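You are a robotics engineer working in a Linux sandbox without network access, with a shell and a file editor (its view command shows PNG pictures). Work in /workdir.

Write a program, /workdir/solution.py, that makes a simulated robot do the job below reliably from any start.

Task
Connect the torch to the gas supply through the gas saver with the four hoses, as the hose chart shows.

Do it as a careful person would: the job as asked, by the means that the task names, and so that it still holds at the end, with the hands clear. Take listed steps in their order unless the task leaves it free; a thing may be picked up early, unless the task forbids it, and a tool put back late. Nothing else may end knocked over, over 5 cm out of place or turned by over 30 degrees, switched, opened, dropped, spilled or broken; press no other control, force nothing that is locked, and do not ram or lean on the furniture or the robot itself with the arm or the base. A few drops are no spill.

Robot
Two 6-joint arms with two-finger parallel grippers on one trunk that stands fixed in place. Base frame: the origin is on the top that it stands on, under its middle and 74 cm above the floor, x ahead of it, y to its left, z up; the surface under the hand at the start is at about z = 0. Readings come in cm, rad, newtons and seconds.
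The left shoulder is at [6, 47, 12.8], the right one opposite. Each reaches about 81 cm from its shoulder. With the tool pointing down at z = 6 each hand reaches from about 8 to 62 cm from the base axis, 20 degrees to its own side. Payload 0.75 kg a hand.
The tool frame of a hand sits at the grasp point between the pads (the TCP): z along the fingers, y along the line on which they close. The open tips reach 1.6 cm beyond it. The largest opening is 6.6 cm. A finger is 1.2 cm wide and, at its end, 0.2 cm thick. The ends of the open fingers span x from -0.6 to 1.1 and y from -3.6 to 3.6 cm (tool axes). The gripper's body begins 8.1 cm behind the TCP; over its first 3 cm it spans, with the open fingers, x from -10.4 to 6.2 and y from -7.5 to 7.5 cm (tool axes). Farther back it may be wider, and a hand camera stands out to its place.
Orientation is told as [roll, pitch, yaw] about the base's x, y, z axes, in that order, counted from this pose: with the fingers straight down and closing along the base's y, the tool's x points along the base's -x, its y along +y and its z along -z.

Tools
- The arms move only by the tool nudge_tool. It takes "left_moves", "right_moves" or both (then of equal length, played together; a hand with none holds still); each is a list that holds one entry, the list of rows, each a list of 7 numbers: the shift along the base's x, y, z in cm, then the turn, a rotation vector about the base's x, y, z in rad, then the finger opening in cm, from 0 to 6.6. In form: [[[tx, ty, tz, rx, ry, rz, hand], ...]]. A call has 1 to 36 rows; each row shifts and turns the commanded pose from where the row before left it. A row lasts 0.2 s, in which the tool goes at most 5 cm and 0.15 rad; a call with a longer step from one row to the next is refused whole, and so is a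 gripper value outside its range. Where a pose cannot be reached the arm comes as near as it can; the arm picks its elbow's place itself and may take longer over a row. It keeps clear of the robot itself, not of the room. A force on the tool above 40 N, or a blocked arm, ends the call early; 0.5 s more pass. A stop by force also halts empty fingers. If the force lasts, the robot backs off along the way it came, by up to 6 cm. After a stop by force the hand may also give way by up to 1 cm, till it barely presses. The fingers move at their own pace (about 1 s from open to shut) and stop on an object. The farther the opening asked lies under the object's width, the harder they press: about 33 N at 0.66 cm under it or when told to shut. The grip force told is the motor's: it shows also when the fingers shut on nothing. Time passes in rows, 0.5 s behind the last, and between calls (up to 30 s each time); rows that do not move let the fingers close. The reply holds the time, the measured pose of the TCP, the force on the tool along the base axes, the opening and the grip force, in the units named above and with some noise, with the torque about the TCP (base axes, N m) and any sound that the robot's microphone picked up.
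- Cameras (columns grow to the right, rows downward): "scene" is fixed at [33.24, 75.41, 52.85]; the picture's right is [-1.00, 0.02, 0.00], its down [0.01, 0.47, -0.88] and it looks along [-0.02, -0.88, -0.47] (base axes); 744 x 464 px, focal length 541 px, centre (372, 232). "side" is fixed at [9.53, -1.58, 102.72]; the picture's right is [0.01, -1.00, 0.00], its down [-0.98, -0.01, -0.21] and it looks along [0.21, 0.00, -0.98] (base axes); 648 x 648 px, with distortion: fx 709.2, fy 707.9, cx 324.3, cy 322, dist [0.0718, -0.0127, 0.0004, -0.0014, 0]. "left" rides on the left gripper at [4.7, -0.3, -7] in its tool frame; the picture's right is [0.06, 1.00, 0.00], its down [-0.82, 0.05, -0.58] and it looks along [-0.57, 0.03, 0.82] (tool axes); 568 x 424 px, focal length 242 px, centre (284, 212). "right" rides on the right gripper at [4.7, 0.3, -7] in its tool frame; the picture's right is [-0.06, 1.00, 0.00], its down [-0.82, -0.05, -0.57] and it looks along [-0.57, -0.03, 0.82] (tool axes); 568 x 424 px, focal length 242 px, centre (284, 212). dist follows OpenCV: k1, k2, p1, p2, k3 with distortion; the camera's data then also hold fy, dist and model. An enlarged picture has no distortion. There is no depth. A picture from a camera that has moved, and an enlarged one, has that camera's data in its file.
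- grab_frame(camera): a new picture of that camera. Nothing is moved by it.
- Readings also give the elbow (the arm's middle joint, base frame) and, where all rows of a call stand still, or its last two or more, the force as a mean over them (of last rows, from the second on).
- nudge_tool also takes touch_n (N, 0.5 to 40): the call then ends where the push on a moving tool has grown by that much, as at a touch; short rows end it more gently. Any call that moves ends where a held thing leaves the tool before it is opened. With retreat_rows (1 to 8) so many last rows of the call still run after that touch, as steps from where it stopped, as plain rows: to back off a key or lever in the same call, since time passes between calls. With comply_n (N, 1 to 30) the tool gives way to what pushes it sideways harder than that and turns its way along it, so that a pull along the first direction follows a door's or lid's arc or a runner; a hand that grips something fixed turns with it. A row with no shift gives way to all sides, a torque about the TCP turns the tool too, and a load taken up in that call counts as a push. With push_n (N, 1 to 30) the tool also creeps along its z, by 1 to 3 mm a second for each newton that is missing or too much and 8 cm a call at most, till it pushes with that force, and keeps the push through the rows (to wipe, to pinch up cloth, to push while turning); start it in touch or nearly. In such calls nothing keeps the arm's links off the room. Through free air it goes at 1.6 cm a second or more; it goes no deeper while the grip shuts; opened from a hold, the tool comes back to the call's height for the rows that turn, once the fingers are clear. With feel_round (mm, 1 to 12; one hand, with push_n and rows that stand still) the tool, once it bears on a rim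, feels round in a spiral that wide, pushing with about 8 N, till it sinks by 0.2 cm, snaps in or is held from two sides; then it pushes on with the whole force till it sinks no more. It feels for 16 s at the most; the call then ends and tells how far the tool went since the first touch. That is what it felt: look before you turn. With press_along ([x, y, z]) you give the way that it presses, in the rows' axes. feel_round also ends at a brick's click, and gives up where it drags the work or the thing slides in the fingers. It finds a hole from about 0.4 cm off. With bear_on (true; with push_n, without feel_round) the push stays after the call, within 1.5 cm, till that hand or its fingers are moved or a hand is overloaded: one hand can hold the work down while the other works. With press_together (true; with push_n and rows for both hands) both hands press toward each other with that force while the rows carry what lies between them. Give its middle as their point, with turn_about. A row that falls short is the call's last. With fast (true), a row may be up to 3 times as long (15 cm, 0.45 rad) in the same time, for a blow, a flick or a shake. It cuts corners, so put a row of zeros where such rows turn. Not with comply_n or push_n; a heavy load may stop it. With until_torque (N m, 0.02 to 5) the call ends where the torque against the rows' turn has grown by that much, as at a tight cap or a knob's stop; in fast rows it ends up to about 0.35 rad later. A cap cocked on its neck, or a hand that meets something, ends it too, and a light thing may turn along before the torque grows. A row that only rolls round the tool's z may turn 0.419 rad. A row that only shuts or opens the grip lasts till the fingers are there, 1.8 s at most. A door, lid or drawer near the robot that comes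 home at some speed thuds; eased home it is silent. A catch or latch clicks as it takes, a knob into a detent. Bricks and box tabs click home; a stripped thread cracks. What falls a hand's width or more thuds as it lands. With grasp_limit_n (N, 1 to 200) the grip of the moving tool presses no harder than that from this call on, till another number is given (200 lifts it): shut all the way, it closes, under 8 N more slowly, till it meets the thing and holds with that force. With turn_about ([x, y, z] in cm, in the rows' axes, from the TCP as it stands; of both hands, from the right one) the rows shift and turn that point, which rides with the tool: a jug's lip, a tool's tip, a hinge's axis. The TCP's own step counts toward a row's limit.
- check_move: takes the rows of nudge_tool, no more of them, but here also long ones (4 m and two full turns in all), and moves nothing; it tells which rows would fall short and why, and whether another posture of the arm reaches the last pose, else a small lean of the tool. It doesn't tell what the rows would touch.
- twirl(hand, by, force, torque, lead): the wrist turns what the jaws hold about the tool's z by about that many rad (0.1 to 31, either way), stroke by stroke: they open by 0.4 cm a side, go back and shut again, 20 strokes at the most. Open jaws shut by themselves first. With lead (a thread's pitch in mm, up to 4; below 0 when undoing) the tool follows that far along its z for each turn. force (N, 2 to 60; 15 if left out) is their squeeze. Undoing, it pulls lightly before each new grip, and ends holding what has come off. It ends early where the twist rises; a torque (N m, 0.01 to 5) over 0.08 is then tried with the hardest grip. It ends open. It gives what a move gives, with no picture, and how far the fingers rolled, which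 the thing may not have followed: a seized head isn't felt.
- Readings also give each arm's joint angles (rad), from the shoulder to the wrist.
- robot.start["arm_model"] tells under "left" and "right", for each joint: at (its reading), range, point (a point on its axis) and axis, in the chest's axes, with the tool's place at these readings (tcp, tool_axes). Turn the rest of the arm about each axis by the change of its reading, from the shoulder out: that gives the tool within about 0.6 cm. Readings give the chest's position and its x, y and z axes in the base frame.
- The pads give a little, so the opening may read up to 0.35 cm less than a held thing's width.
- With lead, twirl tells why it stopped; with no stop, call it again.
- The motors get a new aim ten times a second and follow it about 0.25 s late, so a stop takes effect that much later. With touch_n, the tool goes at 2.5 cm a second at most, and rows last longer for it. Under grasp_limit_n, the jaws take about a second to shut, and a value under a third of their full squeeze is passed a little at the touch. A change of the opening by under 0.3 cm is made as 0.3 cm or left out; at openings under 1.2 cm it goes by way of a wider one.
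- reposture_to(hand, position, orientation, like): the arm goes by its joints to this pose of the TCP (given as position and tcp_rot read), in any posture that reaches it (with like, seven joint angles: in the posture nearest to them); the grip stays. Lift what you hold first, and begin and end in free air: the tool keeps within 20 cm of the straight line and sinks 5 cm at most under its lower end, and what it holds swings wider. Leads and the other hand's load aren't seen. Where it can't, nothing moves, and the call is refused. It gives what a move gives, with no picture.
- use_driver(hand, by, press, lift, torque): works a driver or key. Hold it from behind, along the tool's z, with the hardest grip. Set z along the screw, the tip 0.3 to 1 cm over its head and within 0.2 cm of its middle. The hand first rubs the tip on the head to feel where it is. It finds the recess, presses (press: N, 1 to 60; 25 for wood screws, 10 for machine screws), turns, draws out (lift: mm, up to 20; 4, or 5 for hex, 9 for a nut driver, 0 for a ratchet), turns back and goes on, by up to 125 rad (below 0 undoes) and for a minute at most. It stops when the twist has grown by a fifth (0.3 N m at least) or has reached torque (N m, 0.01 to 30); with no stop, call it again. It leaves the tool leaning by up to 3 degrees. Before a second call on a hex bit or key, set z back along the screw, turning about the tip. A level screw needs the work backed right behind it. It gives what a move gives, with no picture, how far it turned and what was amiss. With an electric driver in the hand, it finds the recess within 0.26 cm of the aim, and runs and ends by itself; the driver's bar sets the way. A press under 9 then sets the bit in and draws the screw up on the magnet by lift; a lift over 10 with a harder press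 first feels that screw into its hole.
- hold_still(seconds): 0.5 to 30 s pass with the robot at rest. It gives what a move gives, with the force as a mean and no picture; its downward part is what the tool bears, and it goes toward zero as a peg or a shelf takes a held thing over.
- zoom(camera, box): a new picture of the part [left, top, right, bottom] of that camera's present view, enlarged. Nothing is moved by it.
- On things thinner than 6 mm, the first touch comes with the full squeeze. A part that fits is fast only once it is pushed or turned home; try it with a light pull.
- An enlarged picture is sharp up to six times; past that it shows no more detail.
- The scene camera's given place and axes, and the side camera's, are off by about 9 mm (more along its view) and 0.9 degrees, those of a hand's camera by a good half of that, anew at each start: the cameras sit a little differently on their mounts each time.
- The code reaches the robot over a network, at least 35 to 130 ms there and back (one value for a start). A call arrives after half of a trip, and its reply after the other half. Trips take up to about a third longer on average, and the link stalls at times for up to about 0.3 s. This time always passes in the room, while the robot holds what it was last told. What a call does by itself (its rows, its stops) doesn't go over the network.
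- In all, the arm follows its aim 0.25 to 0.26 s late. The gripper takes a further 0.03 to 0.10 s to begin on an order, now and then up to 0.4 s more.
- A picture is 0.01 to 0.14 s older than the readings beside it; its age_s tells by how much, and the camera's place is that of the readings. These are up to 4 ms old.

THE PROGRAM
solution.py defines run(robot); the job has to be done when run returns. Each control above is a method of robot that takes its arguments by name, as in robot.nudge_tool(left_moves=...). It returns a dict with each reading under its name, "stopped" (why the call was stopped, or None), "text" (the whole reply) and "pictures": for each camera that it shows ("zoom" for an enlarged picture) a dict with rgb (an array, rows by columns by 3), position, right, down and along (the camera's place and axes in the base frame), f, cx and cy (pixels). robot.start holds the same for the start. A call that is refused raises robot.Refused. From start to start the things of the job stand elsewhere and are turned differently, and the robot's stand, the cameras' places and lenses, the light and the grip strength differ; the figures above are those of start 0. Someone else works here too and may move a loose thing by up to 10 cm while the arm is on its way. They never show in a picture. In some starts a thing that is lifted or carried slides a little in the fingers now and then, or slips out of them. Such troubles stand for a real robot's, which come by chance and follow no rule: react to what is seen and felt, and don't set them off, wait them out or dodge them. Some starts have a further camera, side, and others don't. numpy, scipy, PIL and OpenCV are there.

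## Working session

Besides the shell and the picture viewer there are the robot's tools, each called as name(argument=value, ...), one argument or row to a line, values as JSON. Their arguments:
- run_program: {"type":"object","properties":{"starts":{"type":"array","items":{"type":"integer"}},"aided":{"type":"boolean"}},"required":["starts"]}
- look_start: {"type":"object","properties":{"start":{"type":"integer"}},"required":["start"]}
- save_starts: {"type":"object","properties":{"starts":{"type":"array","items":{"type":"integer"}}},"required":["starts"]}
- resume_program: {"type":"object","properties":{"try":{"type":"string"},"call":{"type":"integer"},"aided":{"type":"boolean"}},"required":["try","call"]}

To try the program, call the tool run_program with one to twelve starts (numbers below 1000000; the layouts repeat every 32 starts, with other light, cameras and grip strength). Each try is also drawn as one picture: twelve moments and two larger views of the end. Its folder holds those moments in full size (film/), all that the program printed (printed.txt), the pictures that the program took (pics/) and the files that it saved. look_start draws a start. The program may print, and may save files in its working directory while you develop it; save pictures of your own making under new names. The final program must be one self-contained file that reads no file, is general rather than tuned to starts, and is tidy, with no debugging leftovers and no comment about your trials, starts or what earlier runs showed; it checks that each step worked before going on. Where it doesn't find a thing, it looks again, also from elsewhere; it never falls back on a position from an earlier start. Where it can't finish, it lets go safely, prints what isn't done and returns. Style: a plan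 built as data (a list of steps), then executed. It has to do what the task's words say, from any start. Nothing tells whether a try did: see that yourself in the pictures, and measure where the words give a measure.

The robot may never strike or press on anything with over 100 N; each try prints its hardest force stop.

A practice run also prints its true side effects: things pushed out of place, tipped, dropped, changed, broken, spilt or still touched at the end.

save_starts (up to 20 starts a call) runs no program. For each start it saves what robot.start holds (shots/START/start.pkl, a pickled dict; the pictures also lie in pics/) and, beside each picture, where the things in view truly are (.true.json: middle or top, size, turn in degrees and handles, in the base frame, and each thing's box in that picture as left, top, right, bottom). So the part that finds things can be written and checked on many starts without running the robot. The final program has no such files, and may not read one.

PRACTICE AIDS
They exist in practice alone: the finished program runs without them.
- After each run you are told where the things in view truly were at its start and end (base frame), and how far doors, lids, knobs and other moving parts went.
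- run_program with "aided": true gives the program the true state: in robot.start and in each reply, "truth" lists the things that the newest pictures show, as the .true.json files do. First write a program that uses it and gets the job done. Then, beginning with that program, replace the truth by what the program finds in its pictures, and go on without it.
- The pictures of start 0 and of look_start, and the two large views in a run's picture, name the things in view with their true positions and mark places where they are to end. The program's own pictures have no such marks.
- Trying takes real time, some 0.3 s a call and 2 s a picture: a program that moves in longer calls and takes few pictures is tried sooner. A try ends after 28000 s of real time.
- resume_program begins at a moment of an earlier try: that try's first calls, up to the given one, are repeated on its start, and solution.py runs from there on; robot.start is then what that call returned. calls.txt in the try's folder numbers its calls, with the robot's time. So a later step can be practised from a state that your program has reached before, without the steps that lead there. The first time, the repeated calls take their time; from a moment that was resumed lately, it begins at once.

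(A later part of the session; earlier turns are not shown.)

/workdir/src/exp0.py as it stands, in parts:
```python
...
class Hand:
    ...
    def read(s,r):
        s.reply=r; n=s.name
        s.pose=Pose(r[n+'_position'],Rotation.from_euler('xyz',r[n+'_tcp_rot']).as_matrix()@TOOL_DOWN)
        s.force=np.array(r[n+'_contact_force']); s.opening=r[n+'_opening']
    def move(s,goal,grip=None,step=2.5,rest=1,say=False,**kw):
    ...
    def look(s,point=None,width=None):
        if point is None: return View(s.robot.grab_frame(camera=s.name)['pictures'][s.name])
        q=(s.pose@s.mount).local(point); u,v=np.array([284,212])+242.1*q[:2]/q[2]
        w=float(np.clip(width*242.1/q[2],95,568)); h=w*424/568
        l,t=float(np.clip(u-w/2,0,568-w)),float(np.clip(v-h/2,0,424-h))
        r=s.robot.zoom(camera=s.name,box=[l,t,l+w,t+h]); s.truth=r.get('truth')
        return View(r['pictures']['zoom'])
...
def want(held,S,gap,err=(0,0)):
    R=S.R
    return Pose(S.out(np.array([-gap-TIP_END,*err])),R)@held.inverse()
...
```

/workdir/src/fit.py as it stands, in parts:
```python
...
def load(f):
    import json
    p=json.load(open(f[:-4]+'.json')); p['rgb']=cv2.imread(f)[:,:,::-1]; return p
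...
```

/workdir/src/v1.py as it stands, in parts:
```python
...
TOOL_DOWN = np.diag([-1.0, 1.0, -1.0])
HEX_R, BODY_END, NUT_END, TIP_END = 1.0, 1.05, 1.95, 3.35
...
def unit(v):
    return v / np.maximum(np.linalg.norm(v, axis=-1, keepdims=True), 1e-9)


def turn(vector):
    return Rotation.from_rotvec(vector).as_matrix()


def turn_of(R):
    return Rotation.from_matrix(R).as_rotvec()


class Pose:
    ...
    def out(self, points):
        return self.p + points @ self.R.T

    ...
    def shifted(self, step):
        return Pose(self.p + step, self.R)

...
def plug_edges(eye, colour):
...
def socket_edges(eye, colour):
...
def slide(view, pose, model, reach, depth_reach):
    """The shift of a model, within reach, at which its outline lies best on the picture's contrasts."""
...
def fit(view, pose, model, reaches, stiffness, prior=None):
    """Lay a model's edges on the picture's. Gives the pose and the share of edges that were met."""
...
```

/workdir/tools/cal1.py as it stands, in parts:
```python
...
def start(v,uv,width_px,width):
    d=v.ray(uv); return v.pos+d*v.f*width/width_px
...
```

```bash
cd /workdir; cat > src/kin.py <<'E'

class Kinematics:
    def __init__(self, model, chest):
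        used = [k for k, (low, high) in enumerate(model['range']) if high > low]
        self.used, self.at = used, np.array(model['at'])[used]
        self.limits = np.array(model['range'])[used]
        self.points = chest.out(np.array(model['point'])[used])
        self.axes = unit(np.array(model['axis'])[used] @ chest.R.T)
        self.tcp = chest @ Pose(model['tcp'], Rotation.from_matrix(np.array(model['tool_axes']).T).as_matrix())

    def forward(self, joints):
        moved, points, axes = Pose(0 * X, np.eye(3)), [], []
        for point, axis, angle in zip(self.points, self.axes, joints - self.at):
            points.append(moved.out(point))
            axes.append(moved.R @ axis)
            R = turn(axis * angle)
            moved = moved @ Pose(point - R @ point, R)
        pose = moved @ self.tcp
        return pose, np.concatenate([np.cross(axes, pose.p - np.array(points)), axes], 1).T

    def inverse(self, goal, joints):
        for _ in range(40):
            pose, J = self.forward(joints)
            miss = np.r_[goal.p - pose.p, 20 * turn_of(goal.R @ pose.R.T)]
            if np.abs(miss).max() < 1e-3:
                return joints
            J[3:] *= 20
            step = J.T @ np.linalg.solve(J @ J.T + 0.3 * np.eye(6), miss)
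            joints = np.clip(joints + step / max(1, np.abs(step).max() / 0.4), *self.limits.T)
        return None
E
cat > tools/jfit.py <<'E'
import pickle,sys
exec(open('/workdir/src/v1.py').read()+open('/workdir/src/kin.py').read())
np.set_printoptions(linewidth=200,suppress=True)
st=pickle.load(open(f'/workdir/shots/{sys.argv[2]}/start.pkl','rb'))
chest=Pose(st['chest position'],np.array(st['chest axes']).T)
K={h:Kinematics(st['arm_model'][h],chest) for h in ('left','right')}
L=pickle.load(open(sys.argv[1]+'/log.pkl','rb'))
for n,p,R,r in L:
    k=K[n]; q=np.array(r[n+'_joint angles'])[k.used]; P,J=k.forward(q)
    c=k.inverse(Pose(p,R),q)
    F=np.array(r.get(n+'_mean force',r[n+'_contact_force']))
    tau=-(J[:3].T@F/100+J[3:].T@np.array(r[n+'_moment']))
    print(n[0],'fkerr',(P.p-r[n+'_position']).round(2),'q',q.round(3),'c-q',((c-q)*1000).round(0),'tau',tau.round(2))
E
python3 tools/jfit.py runs/006_start0 0
```

```text
r fkerr [ 0.02 -0.02  0.04] q [ 0.663 -0.379  1.873  0.003  1.653  0.665] c-q [  5.  -5.  11.  -3. -11.   2.] tau [-0.18  0.01  0.83 -0.12  0.35 -0.01]
l fkerr [-0.   -0.01  0.05] q [ 0.646  0.014  1.97  -0.236  0.935  0.852] c-q [  3.  21.  -2. -14.  -6.  12.] tau [-0.01  0.94  0.94  0.08  0.14 -0.02]
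l fkerr [ 0.    0.06 -0.03] q [ 0.654  0.124  2.101 -0.319  0.717  1.019] c-q [ 12.  21. -14.  -9.  10.  19.] tau [-0.1   0.6   0.6   0.04  0.05 -0.  ]
l fkerr [0.01 0.06 0.  ] q [ 0.654  0.194  2.107 -0.354  0.653  1.066] c-q [ 8. 18. -5. -8. -2. 19.] tau [ 0.08  0.82  0.83  0.01  0.11 -0.07]
l fkerr [0.02 0.03 0.05] q [ 0.654  0.195  2.119 -0.358  0.635  1.075] c-q [  5.  22.  -9. -10.   3.  14.] tau [-0.41  1.05  0.73 -0.04  0.06 -0.01]
l fkerr [-0.04  0.03  0.  ] q [ 0.653  0.195  2.122 -0.37   0.641  1.082] c-q [  6.  22. -12.   2.  -3.   7.] tau [ 0.32  2.92  0.82  0.2  -0.6   0.01]
l fkerr [ 0.01  0.02 -0.  ] q [ 0.67   0.087  2.108 -0.312  0.782  1.028] c-q [  8.   1. -25.   1.   8.   2.] tau [-0.05 -1.14 -0.68 -0.08  0.14 -0.  ]
l fkerr [-0.02 -0.03 -0.  ] q [ 0.747  0.087  2.094 -0.335  0.757  1.009] c-q [  6.  15. -20.  -9.   1.  16.] tau [ 0.25 -0.22 -1.    0.03 -0.63  0.03]
l fkerr [-0.03 -0.02 -0.03] q [ 0.728  0.124  2.084 -0.335  0.726  1.002] c-q [  3.  18. -23. -13.   2.  12.] tau [ 0.16 -0.36 -1.55 -0.14 -0.88 -0.01]
l fkerr [ 0.02 -0.06  0.03] q [ 0.738  0.131  2.059 -0.318  0.75   0.99 ] c-q [  3.  18. -24.   3.   9.   1.] tau [ 0.19 -0.58 -1.6  -0.04 -0.68  0.05]
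l fkerr [ 0.06 -0.03  0.09] q [ 0.703  0.171  2.005 -0.302  0.754  0.937] c-q [ -1.  19. -26.   2.  10.   2.] tau [ 0.12 -0.62 -1.78 -0.07 -0.76  0.05]
l fkerr [0.03 0.01 0.04] q [ 0.696  0.176  1.998 -0.298  0.757  0.929] c-q [  0.  20. -27.   1.   8.   3.] tau [-0.   -0.37 -1.44 -0.15 -0.7   0.  ]
l fkerr [ 0.   -0.04  0.02] q [ 0.691  0.183  1.986 -0.295  0.759  0.92 ] c-q [ -0.  19. -24.  -0.   7.   4.] tau [ 0.17 -0.38 -1.37 -0.04 -0.64  0.02]
l fkerr [ 0.06 -0.    0.02] q [ 0.688  0.187  1.981 -0.293  0.759  0.913] c-q [ -3.  21. -28.   0.   8.   4.] tau [-0.16 -0.52 -1.5  -0.13 -0.67  0.06]
l fkerr [-0.06  0.02 -0.03] q [ 0.686  0.192  1.976 -0.29   0.763  0.908] c-q [ -6.  23. -32.  -1.   5.   2.] tau [-0.34  0.08 -1.89 -0.22 -1.04  0.02]
l fkerr [-0.04 -0.02  0.01] q [ 0.686  0.195  1.97  -0.288  0.768  0.908] c-q [-12.  26. -35.  -0.   1.  -5.] tau [-0.67  0.97 -2.39 -0.38 -1.57 -0.02]
l fkerr [0.01 0.   0.01] q [ 0.681  0.202  1.962 -0.281  0.771  0.901] c-q [-12.  26. -36.  -5.  -0.  -6.] tau [-0.7   0.71 -3.25 -0.55 -2.04 -0.07]
l fkerr [0.   0.01 0.06] q [ 0.672  0.209  1.95  -0.271  0.773  0.878] c-q [ -8.  25. -33. -13.  -1.  10.] tau [-0.63  0.22 -3.09 -0.49 -1.79 -0.04]
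l fkerr [-0.07 -0.    0.03] q [ 0.672  0.211  1.948 -0.265  0.777  0.878] c-q [-13.  29. -41. -17.  -3.   3.] tau [-1.13  1.52 -3.76 -0.67 -2.58 -0.07]
l fkerr [0.04 0.01 0.08] q [ 0.67   0.216  1.939 -0.262  0.785  0.878] c-q [-17.  31. -41. -17. -10.  -4.] tau [-1.31  1.66 -4.9  -0.93 -3.39 -0.12]
l fkerr [-0.03  0.   -0.01] q [ 0.67   0.222  1.932 -0.255  0.796  0.873] c-q [-22.  31. -44. -22. -19.  -6.] tau [-1.54  2.43 -5.72 -1.08 -4.21 -0.12]
l fkerr [-0.03  0.03 -0.04] q [ 0.668  0.225  1.929 -0.25   0.799  0.867] c-q [-25.  35. -50. -25. -20.  -7.] tau [-1.95  2.95 -6.53 -1.33 -4.91 -0.16]
l fkerr [ 0.02  0.04 -0.  ] q [ 0.661  0.239  1.916 -0.246  0.801  0.853] c-q [-23.  28. -47. -27. -21.   0.] tau [-1.92  0.7  -7.   -1.3  -4.41 -0.13]
l fkerr [ 0.02 -0.04  0.01] q [ 0.661  0.243  1.911 -0.243  0.805  0.852] c-q [-27.  30. -52. -27. -23.  -6.] tau [-2.16  2.15 -7.76 -1.55 -5.38 -0.2 ]
l fkerr [-0.01  0.02 -0.02] q [ 0.656  0.251  1.904 -0.241  0.806  0.841] c-q [-27.  29. -55. -27. -22.  -2.] tau [-1.86  1.21 -8.06 -1.43 -5.29 -0.18]
l fkerr [-0.06 -0.02 -0.05] q [ 0.653  0.26   1.894 -0.237  0.812  0.838] c-q [-29.  27. -54. -29. -26.  -5.] tau [-2.23  1.34 -8.41 -1.54 -5.57 -0.15]
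l fkerr [-0.02  0.02 -0.  ] q [ 0.649  0.264  1.887 -0.232  0.815  0.831] c-q [-30.  29. -58. -32. -26.  -5.] tau [-2.36  0.82 -8.98 -1.67 -5.68 -0.16]
l fkerr [-0.02 -0.02  0.01] q [ 0.649  0.264  1.887 -0.232  0.813  0.834] c-q [-20.  16. -38. -36. -28.   6.] tau [-2.08  1.5  -5.61 -1.42 -3.98 -0.21]
l fkerr [0.02 0.03 0.06] q [ 0.649  0.258  1.897 -0.241  0.798  0.843] c-q [-10.   9. -29. -32. -17.  10.] tau [-1.85  0.62 -2.64 -1.05 -1.84 -0.15]
l fkerr [-0.01 -0.05  0.03] q [ 0.653  0.253  1.908 -0.253  0.782  0.853] c-q [ -4.   1. -21. -24.  -4.  14.] tau [-1.39 -0.98 -0.67 -0.63 -0.12 -0.05]
l fkerr [-0.01  0.01 -0.03] q [ 0.642  0.248  1.927 -0.239  0.777  0.834] c-q [ 10.   5. -18. -15.   5.  20.] tau [-0.16 -0.32  0.98  0.09  0.71  0.04]
l fkerr [ 0.02 -0.02  0.03] q [ 0.668  0.086  1.864 -0.206  1.011  0.805] c-q [ 17.   1. -21. -12.   3.  16.] tau [-0.21 -1.17 -0.9  -0.15  0.01 -0.  ]
```

```bash
cd /workdir; cat >> tools/jfit.py <<'E'
A=[];T=[]
for n,p,R,r in L[11:27]:
    k=K[n]; q=np.array(r[n+'_joint angles'])[k.used]; P,J=k.forward(q)
    P=Pose(r[n+'_position'],Rotation.from_euler('xyz',r[n+'_tcp_rot']).as_matrix()@TOOL_DOWN)
    A.append(k.inverse(Pose(p,R),q)-k.inverse(P,q))
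    F=np.array(r.get(n+'_mean force',r[n+'_contact_force']))
    T.append(-(J[:3].T@F/100+J[3:].T@np.array(r[n+'_moment'])))
A=np.array(A);T=np.array(T)
for i in range(6):
    c=np.polyfit(A[:,i],T[:,i],1); print('K',i,c.round(2),np.std(np.polyval(c,A[:,i])-T[:,i]).round(2),np.ptp(A[:,i]).round(3))
E
python3 tools/jfit.py runs/006_start0 0 | tail -6; sed -n '12,22p' runs/006_start0/calls.txt
cat src/v1.py src/kin.py src/exp0.py > solution.py; cat >> solution.py <<'E'
def tr(h,roll=0):
    v=h.look(np.array([42,24,4.2]),8)
    S=Pose([43.5,23.95,4.1],turn([0,.04,.06]))
    m=lambda e:socket_edges(e,'red')[24+48:]
    S,g=fit(v,slide(v,S,m,0.8,0.3),m,[8,5,3,3],[0,0,0,100,100,100])
    P=S@Pose([-2.3,0,0],turn([roll,0,0])); m=lambda e:plug_edges(e,'red')
    P,g2=fit(v,slide(v,P,m,0.8,0.8),m,[12,8,5,3,3],[0,0,0,1,3,3])
    rel=S.inverse()@P; print('     ',rel.out(TIP_END*X).round(2),np.degrees(turn_of(rel.R)).round(1),round(g,2),round(g2,2),[(t['centre'],t['yaw'],t['tilt']) for t in h.truth if 'red hose plug' in t['name'] and t['centre'][1]>20])
def run(robot):
    h=Hand(robot,'left'); h.grip=0
    ax=turn([0,.038,.054])@X
    h.move(h.aim.shifted(1.3*ax),step=0.3,say=True); tr(h)
    for f in (10,15,20,25,30):
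        try:
            r=h.move(h.aim,rest=10,say=True,push_n=f,press_along=ax.tolist(),comply_n=1); tr(h); print(h.pose.p,r['left_moment'])
        except robot.Refused as e: print(e); break
    print(r['text'])
E
```

```text
K 0 [81.77  0.11] 0.1 0.03
K 1 [218.02  -4.82] 0.31 0.016
K 2 [258.27   5.85] 0.48 0.032
K 3 [45.84 -0.14] 0.12 0.033
K 4 [147.57  -1.87] 0.29 0.035
K 5 [11.27 -0.07] 0.06 0.017
12 16.8 s nudge_tool
13 18.0 s nudge_tool
14 18.1 s zoom
15 19.1 s nudge_tool
16 20.5 s nudge_tool
17 20.6 s zoom
18 22.3 s nudge_tool
19 23.9 s nudge_tool
20 25.5 s nudge_tool
21 27.2 s nudge_tool
22 28.8 s nudge_tool
```

resume_program(
  try="runs/006_start0",
  call=17,
  aided=true,
)

```text
start 0: the program ran to its end; ended at 38 s after 13 calls; force stops 0; side effects: red hose a is still touched; picture: runs/008_start0/film.png
truly, at the start (base frame, cm): blue hose middle [17.5, 11.0, 0.5]; blue hose plug middle [26.2, 27.0, 0.9], turned -75.0 degrees; blue hose plug middle [33.0, 1.4, 0.9], turned -75.0 degrees; red hose middle [31.1, 18.5, 0.5]; red hose plug middle [39.6, 26.6, 0.9], turned -85.0 degrees; red hose plug middle [41.0, 12.2, 0.9], turned -85.0 degrees; blue hose middle [23.9, -25.8, 0.7]; blue hose plug middle [30.7, -8.9, 0.9], turned -63.0 degrees; blue hose plug middle [40.0, -32.1, 0.9], turned -64.0 degrees; red hose middle [18.7, -11.9, 0.5]; red hose plug middle [27.6, -3.3, 0.9], turned -79.0 degrees; red hose plug middle [28.1, -17.6, 0.9], turned -78.0 degrees; hose chart middle [61.2, -5.8, 14.8], turned -89.0 degrees
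truly, at the end (base frame, cm): blue hose middle [17.5, 11.0, 0.5]; blue hose plug middle [26.2, 27.0, 0.9], turned -75.0 degrees; blue hose plug middle [33.0, 1.4, 0.9], turned -75.0 degrees; red hose middle [32.1, 17.7, 1.9]; red hose plug middle [41.8, 23.6, 4.4], turned -93.0 degrees; red hose plug middle [40.9, 12.2, 0.9], turned -79.0 degrees; blue hose middle [23.9, -25.8, 0.7]; blue hose plug middle [30.7, -8.9, 0.9], turned -63.0 degrees; blue hose plug middle [40.0, -32.1, 0.9], turned -64.0 degrees; red hose middle [18.7, -11.9, 0.5]; red hose plug middle [27.6, -3.3, 0.9], turned -79.0 degrees; red hose plug middle [28.1, -17.6, 0.9], turned -78.0 degrees; scrap tray middle [28.0, 49.0, 1.5], turned -90.0 degrees; hose chart middle [61.2, -5.8, 14.8], turned -89.0 degrees
  move [40.57 24.23  5.17] lag [-0.57 -0.15 -0.02] F [-10.5   5.7   4.3] o 1.86 None []
      [ 0.02 -0.02 -0.04] [-0.6 -2.5 -0.5] 0.85 0.83 [([40.9, 23.5, 4.4], -90.0, 92)]
  move [40.57 24.23  5.17] lag [ 0.29 -0.1  -0.  ] F [-13.8   5.6   3.8] o 1.86 None []
      [ 0.84 -0.    0.01] [-1.3 -2.1 -1.3] 0.89 0.77 [([41.7, 23.5, 4.4], -91.0, 91)]
[40.86 24.13  5.17] [-0.04, -0.14, 0.07]
  move [40.57 24.23  5.17] lag [ 0.34 -0.09  0.03] F [-17.3   3.6   0.1] o 1.86 None []
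      [ 0.88 -0.01  0.01] [-1.3 -1.7 -2.1] 0.89 0.77 [([41.8, 23.6, 4.5], -92.0, 91)]
[40.91 24.14  5.2 ] [-0.01, -0.02, 0.03]
  move [40.57 24.23  5.17] lag [ 0.4  -0.13  0.03] F [-25.6   4.7   3.1] o 1.86 None []
      [ 0.92 -0.01  0.02] [-1.7 -2.2 -2.4] 0.91 0.75 [([41.8, 23.6, 4.4], -92.0, 92)]
[40.97 24.1   5.2 ] [-0.06, -0.02, 0.08]
  move [40.57 24.23  5.17] lag [ 0.42 -0.12  0.04] F [-27.5   2.8   2. ] o 1.86 None []
      [ 0.94 -0.02  0.01] [-2.  -2.1 -2.8] 0.91 0.74 [([41.8, 23.6, 4.4], -93.0, 92)]
[40.99 24.11  5.21] [-0.04, 0.04, 0.18]
  move [40.57 24.23  5.17] lag [ 0.84 -0.17 -0.01] F [-33.2   3.2   3.3] o 1.86 None []
      [ 0.96 -0.02  0.01] [-2.5 -2.  -3.1] 0.93 0.77 [([41.8, 23.6, 4.4], -93.0, 91)]
[41.41 24.06  5.16] [-0.01, 0.12, 0.18]
time_s: 37.9
left_position: [41.41, 24.06, 5.16]
left_tcp_rot: [-0.004, -0.234, -0.011]
left_contact_force: [-33.2, 3.2, 3.3]
left_mean force: [-32.22, 3.94, 3.49]
left_moment: [-0.01, 0.12, 0.18]
left_opening: 1.86
left_grasp_force: 33.1
left_joint angles: [0.639, 0.239, 0.0, 1.892, -0.182, 0.826, 0.737]
left_elbow: [16.4, 39.31, 40.51]
right_position: [24.96, -32.09, 25.14]
right_tcp_rot: [0.003, 0.005, -0.003]
right_contact_force: [0.9, 1.1, 0.2]
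right_mean force: [0.54, 0.69, 0.2]
right_moment: [-0.03, 0.04, -0.03]
right_opening: 6.61
right_grasp_force: 0.1
right_joint angles: [0.661, -0.386, 0.0, 1.88, 0.007, 1.649, 0.663]
right_elbow: [1.49, -50.5, 42.79]
left joints allow a turn about the tool's z of: [3.665, -2.269]
chest position: [-0.0, 0.0, 12.81]
chest axes: [[1.0, 0.0, 0.0], [0.0, 1.0, 0.0], [0.0, 0.0, 1.0]]
```

```bash
cd /workdir; cat src/v1.py src/kin.py src/exp0.py > solution.py; cat >> solution.py <<'E'
REL=[Pose([-4.0,0,0],np.eye(3))]
def tr(h,tag):
    v=h.look(np.array([42,24,4.2]),8)
    S=Pose([43.4,24,4.15],turn([0,.04,.055]))
    m=lambda e:socket_edges(e,'red')[24+48:]
    S,g=fit(v,slide(v,S,m,0.5,0.2),m,[8,5,3,3],[0,0,0,100,100,100])
    P=S@REL[0]; m=lambda e:plug_edges(e,'red')
    P,g2=fit(v,slide(v,P,m,0.8,0.8),m,[12,8,5,3,3],[0,0,0,1,3,3])
    rel=REL[0]=S.inverse()@P; print(tag,np.round(h.reply.get('left_mean force'),1),h.pose.p,rel.out(TIP_END*X).round(2),np.degrees(turn_of(rel.R)).round(1),round(g,1),round(g2,1),[(*t['centre'],t['yaw'],t['tilt']) for t in h.truth if 'red hose plug' in t['name'] and t['centre'][1]>20][0])
def run(robot):
    h=Hand(robot,'left'); h.grip=0
    ax=turn([0,.038,.054])@X
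    h.move(h.aim.shifted(0.4*ax),step=0.3,rest=3); tr(h,'')
    d=ax+np.array([0,0.0,0.08])
    for k in range(16):
        h.move(h.aim.shifted(0.12*d),step=0.06,rest=3); tr(h,'in')
    h.move(h.aim.shifted(-0.6*d),step=0.3,rest=3); tr(h,'back')
    for k in range(16):
        h.move(h.aim.shifted(-0.14*d),step=0.07,rest=3); tr(h,'out')
E
```

```text
(no output)
```

resume_program(
  try="runs/006_start0",
  call=17,
  aided=true,
)

```text
start 0: the program ran to its end; ended at 90 s after 69 calls; force stops 0; side effects: red hose a is still touched; picture: runs/009_start0/film.png
truly, at the start (base frame, cm): blue hose middle [17.5, 11.0, 0.5]; blue hose plug middle [26.2, 27.0, 0.9], turned -75.0 degrees; blue hose plug middle [33.0, 1.4, 0.9], turned -75.0 degrees; red hose middle [31.1, 18.5, 0.5]; red hose plug middle [39.6, 26.6, 0.9], turned -85.0 degrees; red hose plug middle [41.0, 12.2, 0.9], turned -85.0 degrees; blue hose middle [23.9, -25.8, 0.7]; blue hose plug middle [30.7, -8.9, 0.9], turned -63.0 degrees; blue hose plug middle [40.0, -32.1, 0.9], turned -64.0 degrees; red hose middle [18.7, -11.9, 0.5]; red hose plug middle [27.6, -3.3, 0.9], turned -79.0 degrees; red hose plug middle [28.1, -17.6, 0.9], turned -78.0 degrees; hose chart middle [61.2, -5.8, 14.8], turned -89.0 degrees
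truly, at the end (base frame, cm): blue hose middle [17.5, 11.0, 0.5]; blue hose plug middle [26.2, 27.0, 0.9], turned -75.0 degrees; blue hose plug middle [33.0, 1.4, 0.9], turned -75.0 degrees; red hose middle [31.1, 17.1, 1.2]; red hose plug middle [39.8, 23.6, 4.1], turned -91.0 degrees; red hose plug middle [40.9, 12.2, 0.9], turned -79.0 degrees; blue hose middle [23.9, -25.8, 0.7]; blue hose plug middle [30.7, -8.9, 0.9], turned -63.0 degrees; blue hose plug middle [40.0, -32.1, 0.9], turned -64.0 degrees; red hose middle [18.7, -11.9, 0.5]; red hose plug middle [27.6, -3.3, 0.9], turned -79.0 degrees; red hose plug middle [28.1, -17.6, 0.9], turned -78.0 degrees; scrap tray middle [28.0, 49.0, 1.5], turned -90.0 degrees; hose chart middle [61.2, -5.8, 14.8], turned -89.0 degrees
-0.01 -0.01] [-2.4 -5.5 -0.3] 0.9 0.8 (41.2, 23.5, 4.3, -91.0, 95)
in [-14.    6.9   3.2] [40.4  24.07  4.92] [ 0.37 -0.01  0.  ] [-2.8 -6.2 -0.3] 0.9 0.8 (41.2, 23.5, 4.3, -91.0, 95)
in [-15.6   8.    3.6] [40.43 24.06  4.81] [ 0.42 -0.01 -0.  ] [-4.1 -8.5 -0.2] 0.9 0.8 (41.3, 23.5, 4.2, -91.0, 98)
in [-15.6   7.5   1.9] [40.44 24.05  4.8 ] [ 0.43 -0.01 -0.  ] [-4.2 -8.6 -0.1] 0.9 0.8 (41.3, 23.5, 4.2, -90.0, 98)
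in [-17.6   8.2   3.6] [40.44 24.04  4.79] [ 0.4  -0.01  0.01] [-4.4 -8.8 -0.1] 0.9 0.8 (41.3, 23.5, 4.2, -90.0, 98)
back [-9.9  2.8  3.9] [40.45 24.05  4.77] [ 0.42 -0.01  0.01] [-4.5 -9.   0.1] 0.9 0.8 (41.3, 23.5, 4.2, -90.0, 98)
out [-7.1  1.6  4. ] [40.45 24.06  4.73] [ 0.4  -0.01  0.02] [-4.7 -9.5 -0. ] 0.9 0.8 (41.3, 23.5, 4.1, -90.0, 99)
out [-5.1  0.9  3.4] [40.45 24.07  4.72] [ 0.42 -0.01  0.01] [-4.8 -9.7 -0.1] 0.9 0.8 (41.3, 23.5, 4.1, -90.0, 99)
out [-3.2  0.4  1.4] [40.45 24.08  4.71] [ 0.45 -0.01 -0.  ] [-4.8 -9.6 -0.1] 0.9 0.8 (41.3, 23.5, 4.1, -91.0, 99)
out [ 0.1 -1.2 -0. ] [40.44 24.09  4.7 ] [ 0.43 -0.01  0.01] [-4.8 -9.8 -0.2] 0.9 0.8 (41.3, 23.5, 4.1, -91.0, 99)
out [ 2.9 -2.5 -0.8] [40.43 24.11  4.68] [ 0.45 -0.01 -0.01] [ -4.9 -10.   -0.4] 0.8 0.8 (41.3, 23.5, 4.1, -91.0, 99)
out [ 4.3 -3.1 -3.4] [40.41 24.1   4.7 ] [ 0.39 -0.    0.  ] [ -4.8 -10.1  -0.5] 0.9 0.9 (41.2, 23.5, 4.1, -91.0, 99)
out [ 3.3 -2.4 -1.9] [40.22 24.1   4.65] [ 0.24 -0.   -0.04] [-4.8 -9.9 -0.6] 0.9 0.8 (41.1, 23.5, 4.1, -91.0, 99)
out [ 3.7 -2.9 -1.8] [40.14 24.14  4.67] [ 0.09  0.01 -0.  ] [ -4.7 -10.   -0.7] 0.9 0.8 (41.0, 23.5, 4.1, -91.0, 99)
out [ 3.6 -2.7 -1.9] [39.89 24.19  4.71] [-0.11  0.05  0.01] [-4.7 -9.7 -0.7] 0.9 0.8 (40.7, 23.6, 4.1, -91.0, 99)
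out [ 3.6 -2.8 -1.5] [39.78 24.23  4.64] [-0.28  0.09 -0.05] [-4.7 -9.7 -0.7] 0.9 0.8 (40.6, 23.6, 4.1, -91.0, 99)
out [ 3.1 -2.  -1.6] [39.65 24.24  4.69] [-0.44  0.1   0.01] [-4.7 -9.8 -0.8] 0.9 0.8 (40.5, 23.6, 4.1, -91.0, 99)
out [ 3.7 -3.  -1.2] [39.52 24.22  4.68] [-0.53  0.07 -0.02] [-4.7 -9.6 -0.8] 0.9 0.8 (40.3, 23.6, 4.1, -91.0, 99)
out [ 3.7 -2.5 -1.3] [39.31 24.19  4.74] [-0.72  0.04  0.04] [-4.6 -9.6 -0.8] 0.9 0.8 (40.1, 23.6, 4.2, -91.0, 99)
out [ 3.4 -2.9 -1.9] [39.25 24.21  4.71] [-0.77  0.05 -0.  ] [-4.7 -9.7 -0.8] 0.9 0.8 (40.1, 23.6, 4.1, -91.0, 99)
out [ 3.6 -2.7 -1.5] [39.15 24.22  4.71] [-0.89  0.08  0.01] [-4.7 -9.6 -0.9] 0.8 0.7 (40.0, 23.6, 4.1, -91.0, 99)
out [ 3.4 -2.7 -1.4] [38.94 24.23  4.71] [-1.08  0.08  0.01] [-4.5 -9.6 -1. ] 0.8 0.7 (39.8, 23.6, 4.1, -91.0, 99)
```

```bash
cd /workdir; head -15 runs/009_start0/printed.txt
```

```text
 [-3.1  2.2 -0.6] [39.66 24.22  5.23] [-0.33  0.11 -0.03] [ 0.  -1.  -0.4] 0.9 0.8 (40.5, 23.6, 4.5, -90.0, 90)
in [-2.7  2.3 -0.5] [39.83 24.24  5.28] [-0.17  0.09  0.04] [ 0.  -1.2 -0.4] 0.9 0.8 (40.7, 23.6, 4.5, -90.0, 90)
in [-2.2  1.6 -0.6] [39.92 24.15  5.31] [-0.03  0.01  0.04] [-0.1 -1.2 -0.4] 0.9 0.8 (40.8, 23.5, 4.5, -91.0, 90)
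in [-2.3  1.7  0.2] [39.95 24.14  5.28] [-0.04  0.01  0.02] [ 0.  -1.2 -0.4] 0.9 0.8 (40.8, 23.5, 4.5, -91.0, 90)
in [-4.4  2.4  0.4] [39.99 24.16  5.19] [ 0.01  0.01 -0.07] [ 0.  -1.1 -0.5] 0.9 0.8 (40.9, 23.5, 4.4, -91.0, 90)
in [-6.5  3.7  1.8] [40.01 24.12  5.21] [ 0.02 -0.02 -0.05] [-0.  -1.  -0.4] 0.9 0.8 (40.9, 23.5, 4.5, -91.0, 90)
in [-8.7  4.6  3.6] [40.02 24.11  5.22] [-0.   -0.02 -0.04] [-0.3 -0.8 -0.4] 0.9 0.8 (40.9, 23.5, 4.5, -91.0, 90)
in [-11.    6.1   4.9] [40.02 24.09  5.2 ] [ 0.02 -0.02 -0.05] [-0.6 -1.4 -0.4] 0.9 0.8 (40.9, 23.5, 4.4, -90.0, 91)
in [-11.3   5.9   3.2] [40.   24.09  5.14] [ 0.02 -0.02 -0.05] [-1.  -2.4 -0.3] 0.9 0.8 (40.9, 23.5, 4.4, -90.0, 92)
in [-13.3   7.    3.7] [40.03 24.06  5.  ] [ 0.05 -0.03 -0.05] [-1.9 -4.5  0. ] 0.9 0.9 (40.9, 23.5, 4.3, -90.0, 94)
in [-14.3   6.9   3.4] [40.04 24.05  4.95] [ 0.04 -0.02 -0.05] [-2.3 -5.2 -0. ] 0.9 0.9 (40.9, 23.5, 4.3, -90.0, 94)
in [-9.7  4.5 -0.2] [40.32 24.07  4.99] [ 0.32 -0.01 -0.01] [-2.3 -5.4 -0.4] 0.9 0.8 (41.2, 23.5, 4.3, -91.0, 95)
in [-12.    6.    2.5] [40.36 24.06  4.99] [ 0.37 -0.01 -0.01] [-2.4 -5.5 -0.3] 0.9 0.8 (41.2, 23.5, 4.3, -91.0, 95)
in [-14.    6.9   3.2] [40.4  24.07  4.92] [ 0.37 -0.01  0.  ] [-2.8 -6.2 -0.3] 0.9 0.8 (41.2, 23.5, 4.3, -91.0, 95)
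in [-15.6   8.    3.6] [40.43 24.06  4.81] [ 0.42 -0.01 -0.  ] [-4.1 -8.5 -0.2] 0.9 0.8 (41.3, 23.5, 4.2, -91.0, 98)
```

```bash
cd /workdir; cat runs/008_start0/calls.txt | tail -14 | head -7; cat src/v1.py src/kin.py src/exp0.py > solution.py; cat >> solution.py <<'E'
REL=[Pose([-2.5,0,0],np.eye(3))]
def tr(h,tag):
    v=h.look(np.array([42,24,4.2]),8)
    S=Pose([43.4,24,4.15],turn([0,.04,.055]))
    m=lambda e:socket_edges(e,'red')[24+48:]
    S,g=fit(v,slide(v,S,m,0.5,0.2),m,[8,5,3,3],[0,0,0,100,100,100])
    P=S@REL[0]; m=lambda e:plug_edges(e,'red')
    P,g2=fit(v,slide(v,P,m,0.8,0.8),m,[12,8,5,3,3],[0,0,0,1,3,3])
    rel=REL[0]=S.inverse()@P; print(tag,np.round(h.reply.get('left_contact_force'),1),h.reply['left_moment'],h.pose.p,rel.out(TIP_END*X).round(2),np.degrees(turn_of(rel.R)).round(1),round(g,1),round(g2,1),[(*t['centre'],t['yaw'],t['tilt']) for t in h.truth if 'red hose plug' in t['name'] and t['centre'][1]>20][0])
def rows(h,rs,**kw):
    r=h.robot.nudge_tool(**{h.name+'_moves':[[[*map(float,x),h.grip] for x in rs]]},**kw); h.read(r)
    extra=[l for l in r['text'].split('\n') if not l.startswith(('left','right','chest','time'))]
    if extra or r['stopped']: print(extra,r['stopped'])
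def run(robot):
    h=Hand(robot,'left'); h.grip=0
    ax=turn([0,.038,.054])@X
    tr(h,'')
    for k in range(4):
        w=np.radians([0,0.8,0.5])/4
        rows(h,[[0,0,0,*w]]*4+[[0]*6]*3,push_n=10,press_along=ax.tolist(),turn_about=[2.8,0,-0.9]); tr(h,'turn')
    for f in (15,22):
        rows(h,[[0]*6]*10,push_n=f,press_along=ax.tolist(),comply_n=1); tr(h,'push')
E
```

```text
17 20.6 s zoom
18 20.8 s grab_frame
19 22.6 s nudge_tool
20 22.8 s zoom
21 25.7 s nudge_tool
22 25.8 s zoom
23 28.8 s nudge_tool
```

resume_program(
  try="runs/008_start0",
  call=22,
  aided=true,
)

```text
start 0: the program ran to its end; ended at 41 s after 14 calls; force stops 0; side effects: red hose a is still touched; picture: runs/010_start0/film.png
truly, at the start (base frame, cm): blue hose middle [17.5, 11.0, 0.5]; blue hose plug middle [26.2, 27.0, 0.9], turned -75.0 degrees; blue hose plug middle [33.0, 1.4, 0.9], turned -75.0 degrees; red hose middle [31.1, 18.5, 0.5]; red hose plug middle [39.6, 26.6, 0.9], turned -85.0 degrees; red hose plug middle [41.0, 12.2, 0.9], turned -85.0 degrees; blue hose middle [23.9, -25.8, 0.7]; blue hose plug middle [30.7, -8.9, 0.9], turned -63.0 degrees; blue hose plug middle [40.0, -32.1, 0.9], turned -64.0 degrees; red hose middle [18.7, -11.9, 0.5]; red hose plug middle [27.6, -3.3, 0.9], turned -79.0 degrees; red hose plug middle [28.1, -17.6, 0.9], turned -78.0 degrees; hose chart middle [61.2, -5.8, 14.8], turned -89.0 degrees
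truly, at the end (base frame, cm): blue hose middle [17.5, 11.0, 0.5]; blue hose plug middle [26.2, 27.0, 0.9], turned -75.0 degrees; blue hose plug middle [33.0, 1.4, 0.9], turned -75.0 degrees; red hose middle [32.1, 17.5, 1.9]; red hose plug middle [41.9, 23.5, 4.4], turned -91.0 degrees; red hose plug middle [40.9, 12.2, 0.9], turned -79.0 degrees; blue hose middle [23.9, -25.8, 0.7]; blue hose plug middle [30.7, -8.9, 0.9], turned -63.0 degrees; blue hose plug middle [40.0, -32.1, 0.9], turned -64.0 degrees; red hose middle [18.7, -11.9, 0.5]; red hose plug middle [27.6, -3.3, 0.9], turned -79.0 degrees; red hose plug middle [28.1, -17.6, 0.9], turned -78.0 degrees; scrap tray middle [28.0, 49.0, 1.5], turned -90.0 degrees; hose chart middle [61.2, -5.8, 14.8], turned -89.0 degrees
 [-14.1   4.5   3.4] [-0.03, -0.13, 0.07] [40.86 24.11  5.19] [ 0.86 -0.    0.  ] [-1.3 -2.1 -0.9] 0.9 0.8 (41.7, 23.5, 4.4, -91.0, 91)
turn [-13.9   4.5   2.6] [-0.01, -0.16, 0.03] [40.91 24.07  5.24] [ 0.9   0.   -0.01] [-1.1 -1.3 -0.7] 0.9 0.8 (41.8, 23.5, 4.5, -91.0, 91)
turn [-12.8   3.7   2.2] [-0.07, -0.13, 0.02] [40.93 24.04  5.29] [ 0.89 -0.   -0.  ] [-1.2 -0.6 -0.1] 0.9 0.8 (41.8, 23.5, 4.5, -90.0, 90)
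turn [-11.9   4.2   2.1] [-0.01, -0.14, -0.01] [40.95 23.99  5.29] [ 0.89 -0.    0.  ] [-1.5 -0.6  0.4] 0.9 0.7 (41.8, 23.5, 4.5, -90.0, 90)
turn [-13.3   4.5   1.9] [-0.02, -0.09, 0.06] [40.96 23.96  5.3 ] [ 0.91 -0.01 -0.  ] [-1.5 -0.   0.7] 0.9 0.7 (41.8, 23.5, 4.5, -89.0, 90)
push [-17.    2.8   2.5] [-0.04, -0.11, 0.02] [41.02 23.97  5.23] [ 0.96 -0.   -0.01] [-2.3 -1.3 -0.1] 1.0 0.8 (41.8, 23.5, 4.5, -90.0, 91)
push [-24.9   4.8   1. ] [-0.02, 0.04, 0.07] [41.13 23.96  5.2 ] [ 1.04 -0.01  0.01] [-3.  -2.4 -0.9] 1.0 0.8 (41.9, 23.5, 4.4, -91.0, 92)
```

```bash
cd /workdir; python3 - <<'E'
s=open('solution.py').read()
s=s[:s.index('def run(robot)')]+'''def run(robot):
    h=Hand(robot,'left'); h.grip=0
    ax=turn([0,.038,.054])@X
    tr(h,'')
    for f in (14,17,20,23,26,28,30,30):
        a=np.degrees(turn_of(REL[0].R))
        w=np.radians([0,0.3-0.7*(a[1]+0.7),0.2-0.7*a[2]])/4
        rows(h,[[0,0,0,*w]]*4+[[0]*6]*3,push_n=f,press_along=ax.tolist(),turn_about=[2.8,0,-0.9]); tr(h,f)
'''
open('solution.py','w').write(s)
E
tail -8 runs/010_start0/calls.txt
```

```text
29 32.7 s nudge_tool
30 32.9 s zoom
31 35.0 s nudge_tool
32 35.1 s zoom
33 37.8 s nudge_tool
34 38.0 s zoom
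35 40.7 s nudge_tool
36 40.8 s zoom
```

resume_program(
  try="runs/010_start0",
  call=30,
  aided=true,
)

```text
start 0: the program ran to its end; ended at 50 s after 18 calls; force stops 2, the hardest at 50 N; side effects: red hose a is still touched; picture: runs/011_start0/film.png
truly, at the start (base frame, cm): blue hose middle [17.5, 11.0, 0.5]; blue hose plug middle [26.2, 27.0, 0.9], turned -75.0 degrees; blue hose plug middle [33.0, 1.4, 0.9], turned -75.0 degrees; red hose middle [31.1, 18.5, 0.5]; red hose plug middle [39.6, 26.6, 0.9], turned -85.0 degrees; red hose plug middle [41.0, 12.2, 0.9], turned -85.0 degrees; blue hose middle [23.9, -25.8, 0.7]; blue hose plug middle [30.7, -8.9, 0.9], turned -63.0 degrees; blue hose plug middle [40.0, -32.1, 0.9], turned -64.0 degrees; red hose middle [18.7, -11.9, 0.5]; red hose plug middle [27.6, -3.3, 0.9], turned -79.0 degrees; red hose plug middle [28.1, -17.6, 0.9], turned -78.0 degrees; hose chart middle [61.2, -5.8, 14.8], turned -89.0 degrees
truly, at the end (base frame, cm): blue hose middle [17.5, 11.0, 0.5]; blue hose plug middle [26.2, 27.0, 0.9], turned -75.0 degrees; blue hose plug middle [33.0, 1.4, 0.9], turned -75.0 degrees; red hose middle [32.1, 17.3, 2.3]; red hose plug middle [42.0, 23.5, 4.5], turned -89.0 degrees; red hose plug middle [41.0, 12.0, 0.9], turned -79.0 degrees; blue hose middle [23.9, -25.8, 0.7]; blue hose plug middle [30.7, -8.9, 0.9], turned -63.0 degrees; blue hose plug middle [40.0, -32.1, 0.9], turned -64.0 degrees; red hose middle [18.7, -11.9, 0.5]; red hose plug middle [27.6, -3.3, 0.9], turned -79.0 degrees; red hose plug middle [28.1, -17.6, 0.9], turned -78.0 degrees; scrap tray middle [28.0, 49.0, 1.5], turned -90.0 degrees; hose chart middle [61.2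, -5.8, 14.8], turned -89.0 degrees
 [-12.5   3.4   2.3] [-0.02, -0.11, 0.04] [40.95 23.98  5.29] [ 0.89 -0.    0.01] [-1.5 -0.6  0.4] 0.9 0.7 (41.8, 23.5, 4.5, -90.0, 90)
14 [-17.2   5.9   4. ] [0.01, -0.1, 0.12] [40.97 23.97  5.22] [ 0.92 -0.    0.  ] [-2.4 -1.8  0.2] 0.9 0.7 (41.8, 23.5, 4.4, -90.0, 91)
17 [-20.6   7.1   6.3] [0.01, -0.03, 0.11] [41.02 23.94  5.19] [ 0.95 -0.01  0.01] [-2.8 -2.6  0.3] 0.9 0.7 (41.8, 23.5, 4.4, -90.0, 92)
20 [-24.3   9.9   7.7] [0.05, -0.04, 0.1] [41.09 23.89  5.13] [ 0.96 -0.01  0.03] [-3.5 -3.3  0.3] 1.0 0.7 (41.8, 23.5, 4.4, -90.0, 93)
23 [-28.3  11.3   8. ] [0.04, 0.05, 0.19] [41.17 23.86  5.11] [ 0.98 -0.    0.01] [-4.7 -3.6  0.3] 0.9 0.8 (41.8, 23.5, 4.4, -90.0, 93)
26 [-30.4  12.7   7.4] [0.08, 0.12, 0.2] [41.29 23.79  5.11] [ 0.99 -0.    0.02] [-6.3 -3.7  0.1] 0.9 0.8 (41.9, 23.5, 4.4, -90.0, 93)
['heard: snap'] None
28 [-32.3  12.9   5.5] [0.1, 0.1, 0.15] [42.2  23.81  4.94] [ 1.43 -0.02  0.01] [-24.   -1.6  -0.6] 0.8 0.9 (42.3, 23.5, 4.5, -90.0, 91)
['stops so far: 1, the hardest at 45 N', 'stopped in row 3 (left hand): the force on the tool passed its limit at 45 N (the readings are from after the stop); the commanded pose is now the measured one'] stopped in row 3 (left hand): the force on the tool passed its limit at 45 N (the readings are from after the stop); the commanded pose is now the measured one
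30 [-1.1  0.8  3.5] [-0.22, -0.41, -0.03] [42.24 23.83  4.96] [ 1.41 -0.01  0.02] [-24.1  -1.4   0.2] 0.9 0.9 (42.3, 23.5, 4.5, -90.0, 91)
['stops so far: 2, the hardest at 50 N', 'stopped in row 4 (left hand): the force on the tool passed its limit at 50 N (the readings are from after the stop); the commanded pose is now the measured one'] stopped in row 4 (left hand): the force on the tool passed its limit at 50 N (the readings are from after the stop); the commanded pose is now the measured one
30 [-2.3  0.4  4. ] [0.02, -0.06, 0.1] [41.98 23.79  5.03] [ 1.17 -0.01  0.  ] [-23.9  -0.1   0.7] 0.9 0.9 (42.0, 23.5, 4.5, -89.0, 89)
```

```bash
cd /workdir; cat src/v1.py src/kin.py src/exp0.py > solution.py; cat >> solution.py <<'E'
REL=[Pose([-4.0,0,0],np.eye(3))]
ST={}
def tr(h,tag):
    v=h.look(np.array([41.5,24,4.2]),8.5)
    S=Pose([43.4,24,4.15],turn([0,.03,.055]))
    m=lambda e:socket_edges(e,'red')[24+48:]
    S,g=fit(v,slide(v,S,m,0.5,0.2),m,[8,5,3,3],[0,0,0,100,100,100])
    P=h.pose@ST['held'] if 'held' in ST else S@REL[0]; m=lambda e:plug_edges(e,'red')
    P,g2=fit(v,slide(v,P,m,0.6,0.6),m,[12,8,5,3,3],[0,0,0,1,3,3])
    ST['held']=h.pose.inverse()@P; ST['S']=S
    rel=REL[0]=S.inverse()@P; print(tag,np.round(h.reply.get('left_contact_force'),1),rel.out(TIP_END*X).round(2),np.degrees(turn_of(rel.R)).round(1),round(g,1),round(g2,1),h.reply['time_s'])
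def rows(h,rs,**kw):
    r=h.robot.nudge_tool(**{h.name+'_moves':[[[*map(float,x),h.grip] for x in rs]]},**kw); h.read(r)
    extra=[l for l in r['text'].split('\n') if not l.startswith(('left','right','chest','time'))]
    if extra or r['stopped']: print(extra,r['stopped'])
def run(robot):
    h=Hand(robot,'left'); h.grip=0
    tr(h,'')
    for err,fr in (((0.08,0),2),((0,0.1),2),((-0.1,-0.08),3),((0.15,0.15),3),((0,-0.1),2)):
        for k in range(2):
            S=ST['S']; G=want(ST['held'],S,0.3,err); d=G.p-h.pose.p; w=turn_of(G.R@h.pose.R.T)
            rows(h,[[*(-S.axis*0.8),0,0,0]]*3+[[*(d/2),*(w/2)]]*2+[[*(S.axis*0.6),0,0,0]]*4+[[0]*6]); tr(h,'at')
        rows(h,[[0]*6]*3,push_n=8,feel_round=fr,press_along=S.axis.tolist()); tr(h,'felt')
        rows(h,[[*(-S.axis*0.5),0,0,0]]*5+[[0]*6]); rows(h,[[*(S.axis*0.5),0,0,0]]*2+[[0]*6]); tr(h,'out')
E
```

```text
(no output)
```

resume_program(
  try="runs/006_start0",
  call=17,
)

```text
start 0: the program crashed; ended at 85 s after 30 calls; force stops 0; side effects: red hose a is still touched; picture: runs/012_start0/film.png
truly, at the start (base frame, cm): blue hose middle [17.5, 11.0, 0.5]; blue hose plug middle [26.2, 27.0, 0.9], turned -75.0 degrees; blue hose plug middle [33.0, 1.4, 0.9], turned -75.0 degrees; red hose middle [31.1, 18.5, 0.5]; red hose plug middle [39.6, 26.6, 0.9], turned -85.0 degrees; red hose plug middle [41.0, 12.2, 0.9], turned -85.0 degrees; blue hose middle [23.9, -25.8, 0.7]; blue hose plug middle [30.7, -8.9, 0.9], turned -63.0 degrees; blue hose plug middle [40.0, -32.1, 0.9], turned -64.0 degrees; red hose middle [18.7, -11.9, 0.5]; red hose plug middle [27.6, -3.3, 0.9], turned -79.0 degrees; red hose plug middle [28.1, -17.6, 0.9], turned -78.0 degrees; hose chart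 middle [61.2, -5.8, 14.8], turned -89.0 degrees
truly, at the end (base frame, cm): blue hose middle [17.5, 11.0, 0.5]; blue hose plug middle [26.2, 27.0, 0.9], turned -75.0 degrees; blue hose plug middle [33.0, 1.4, 0.9], turned -75.0 degrees; red hose middle [31.6, 17.2, 3.5]; red hose plug middle [40.7, 24.3, 5.0], turned -84.0 degrees; red hose plug middle [41.0, 11.8, 1.0], turned -78.0 degrees; blue hose middle [23.9, -25.8, 0.7]; blue hose plug middle [30.7, -8.9, 0.9], turned -63.0 degrees; blue hose plug middle [40.0, -32.1, 0.9], turned -64.0 degrees; red hose middle [18.7, -11.9, 0.5]; red hose plug middle [27.6, -3.3, 0.9], turned -79.0 degrees; red hose plug middle [28.1, -17.6, 0.9], turned -78.0 degrees; scrap tray middle [28.0, 49.0, 1.5], turned -90.0 degrees; hose chart middle [61.2, -5.8, 14.8], turned -89.0 degrees
 -0.4 -0.3] 0.8 0.9 20.6
at [-3.4  2.5  0.2] [-0.32  0.18  0.03] [-0.1 -0.1 -0.2] 0.8 0.8 23.6
at [-2.4  3.2 -1.2] [-0.26  0.04 -0.01] [-0.2  0.1  0. ] 0.8 0.9 26.4
['the left tool went since the first touch: [0.62, 0.02, -0.03]', 'stopped in row 3 (left hand): it sank and bears again, or is held from two sides; the commanded pose is now the measured one'] stopped in row 3 (left hand): it sank and bears again, or is held from two sides; the commanded pose is now the measured one
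felt [ 0.  -0.2  0.2] [ 0.79 -0.    0.  ] [-1.8 -1.8 -0.1] 0.9 0.8 31.2
out [-2.1  1.   0.4] [-0.96 -0.02  0.02] [-1.7 -2.  -0.2] 0.8 0.9 34.5
at [-3.7  1.8 -1.5] [-0.29 -0.07  0.12] [-0.5 -0.1 -0.2] 0.9 0.8 37.4
at [-3.2  3.2 -0.4] [-0.34 -0.03  0.23] [0.3 0.1 0.2] 0.9 0.9 40.2
['the left tool went since the first touch: [1.02, 0.06, 0.0]', 'heard: snap', 'stopped in row 3 (left hand): it sank and bears again, or is held from two sides; the commanded pose is now the measured one'] stopped in row 3 (left hand): it sank and bears again, or is held from two sides; the commanded pose is now the measured one
felt [ 0.3 -0.1 -0.5] [ 1.27 -0.01  0.02] [-0.4  0.3 -0.8] 1.0 0.8 54.9
['heard: pop'] None
out [-3.6  2.4 -1.7] [-0.45 -0.11  0.02] [-0.3  0.1 -1.2] 0.9 0.8 58.1
at [-3.5  2.9  0.1] [-0.31 -0.08  0.08] [-0.2  0.  -0.3] 0.9 0.8 61.0
at [-3.5  3.  -0.4] [-0.26 -0.18 -0.14] [-0.2  0.1 -0.1] 0.9 0.8 63.8
['the left tool went since the first touch: [0.23, 0.21, 0.12]'] None
felt [-12.    0.8  -4.8] [-0.15 -0.05 -0.66] [-8.6  7.8 -0.2] 0.9 0.5 81.4
out [-2.2  2.2 -0.9] [-0.39  0.84  0.21] [-16.9   9.6   2.3] 0.7 0.5 84.7
Traceback (most recent call last):
  File "solution.py", line 367, in run
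    rows(h,[[*(-S.axis*0.8),0,0,0]]*3+[[*(d/2),*(w/2)]]*2+[[*(S.axis*0.6),0,0,0]]*4+[[0]*6]); tr(h,'at')
    ~~~~^^^^^^^^^^^^^^^^^^^^^^^^^^^^^^^^^^^^^^^^^^^^^^^^^^^^^^^^^^^^^^^^^^^^^^^^^^^^^^^^^^^^
  File "solution.py", line 358, in rows
    r=h.robot.nudge_tool(**{h.name+'_moves':[[[*map(float,x),h.grip] for x in rs]]},**kw); h.read(r)
Refused: row 4 steps farther than a row can; nothing moved
```

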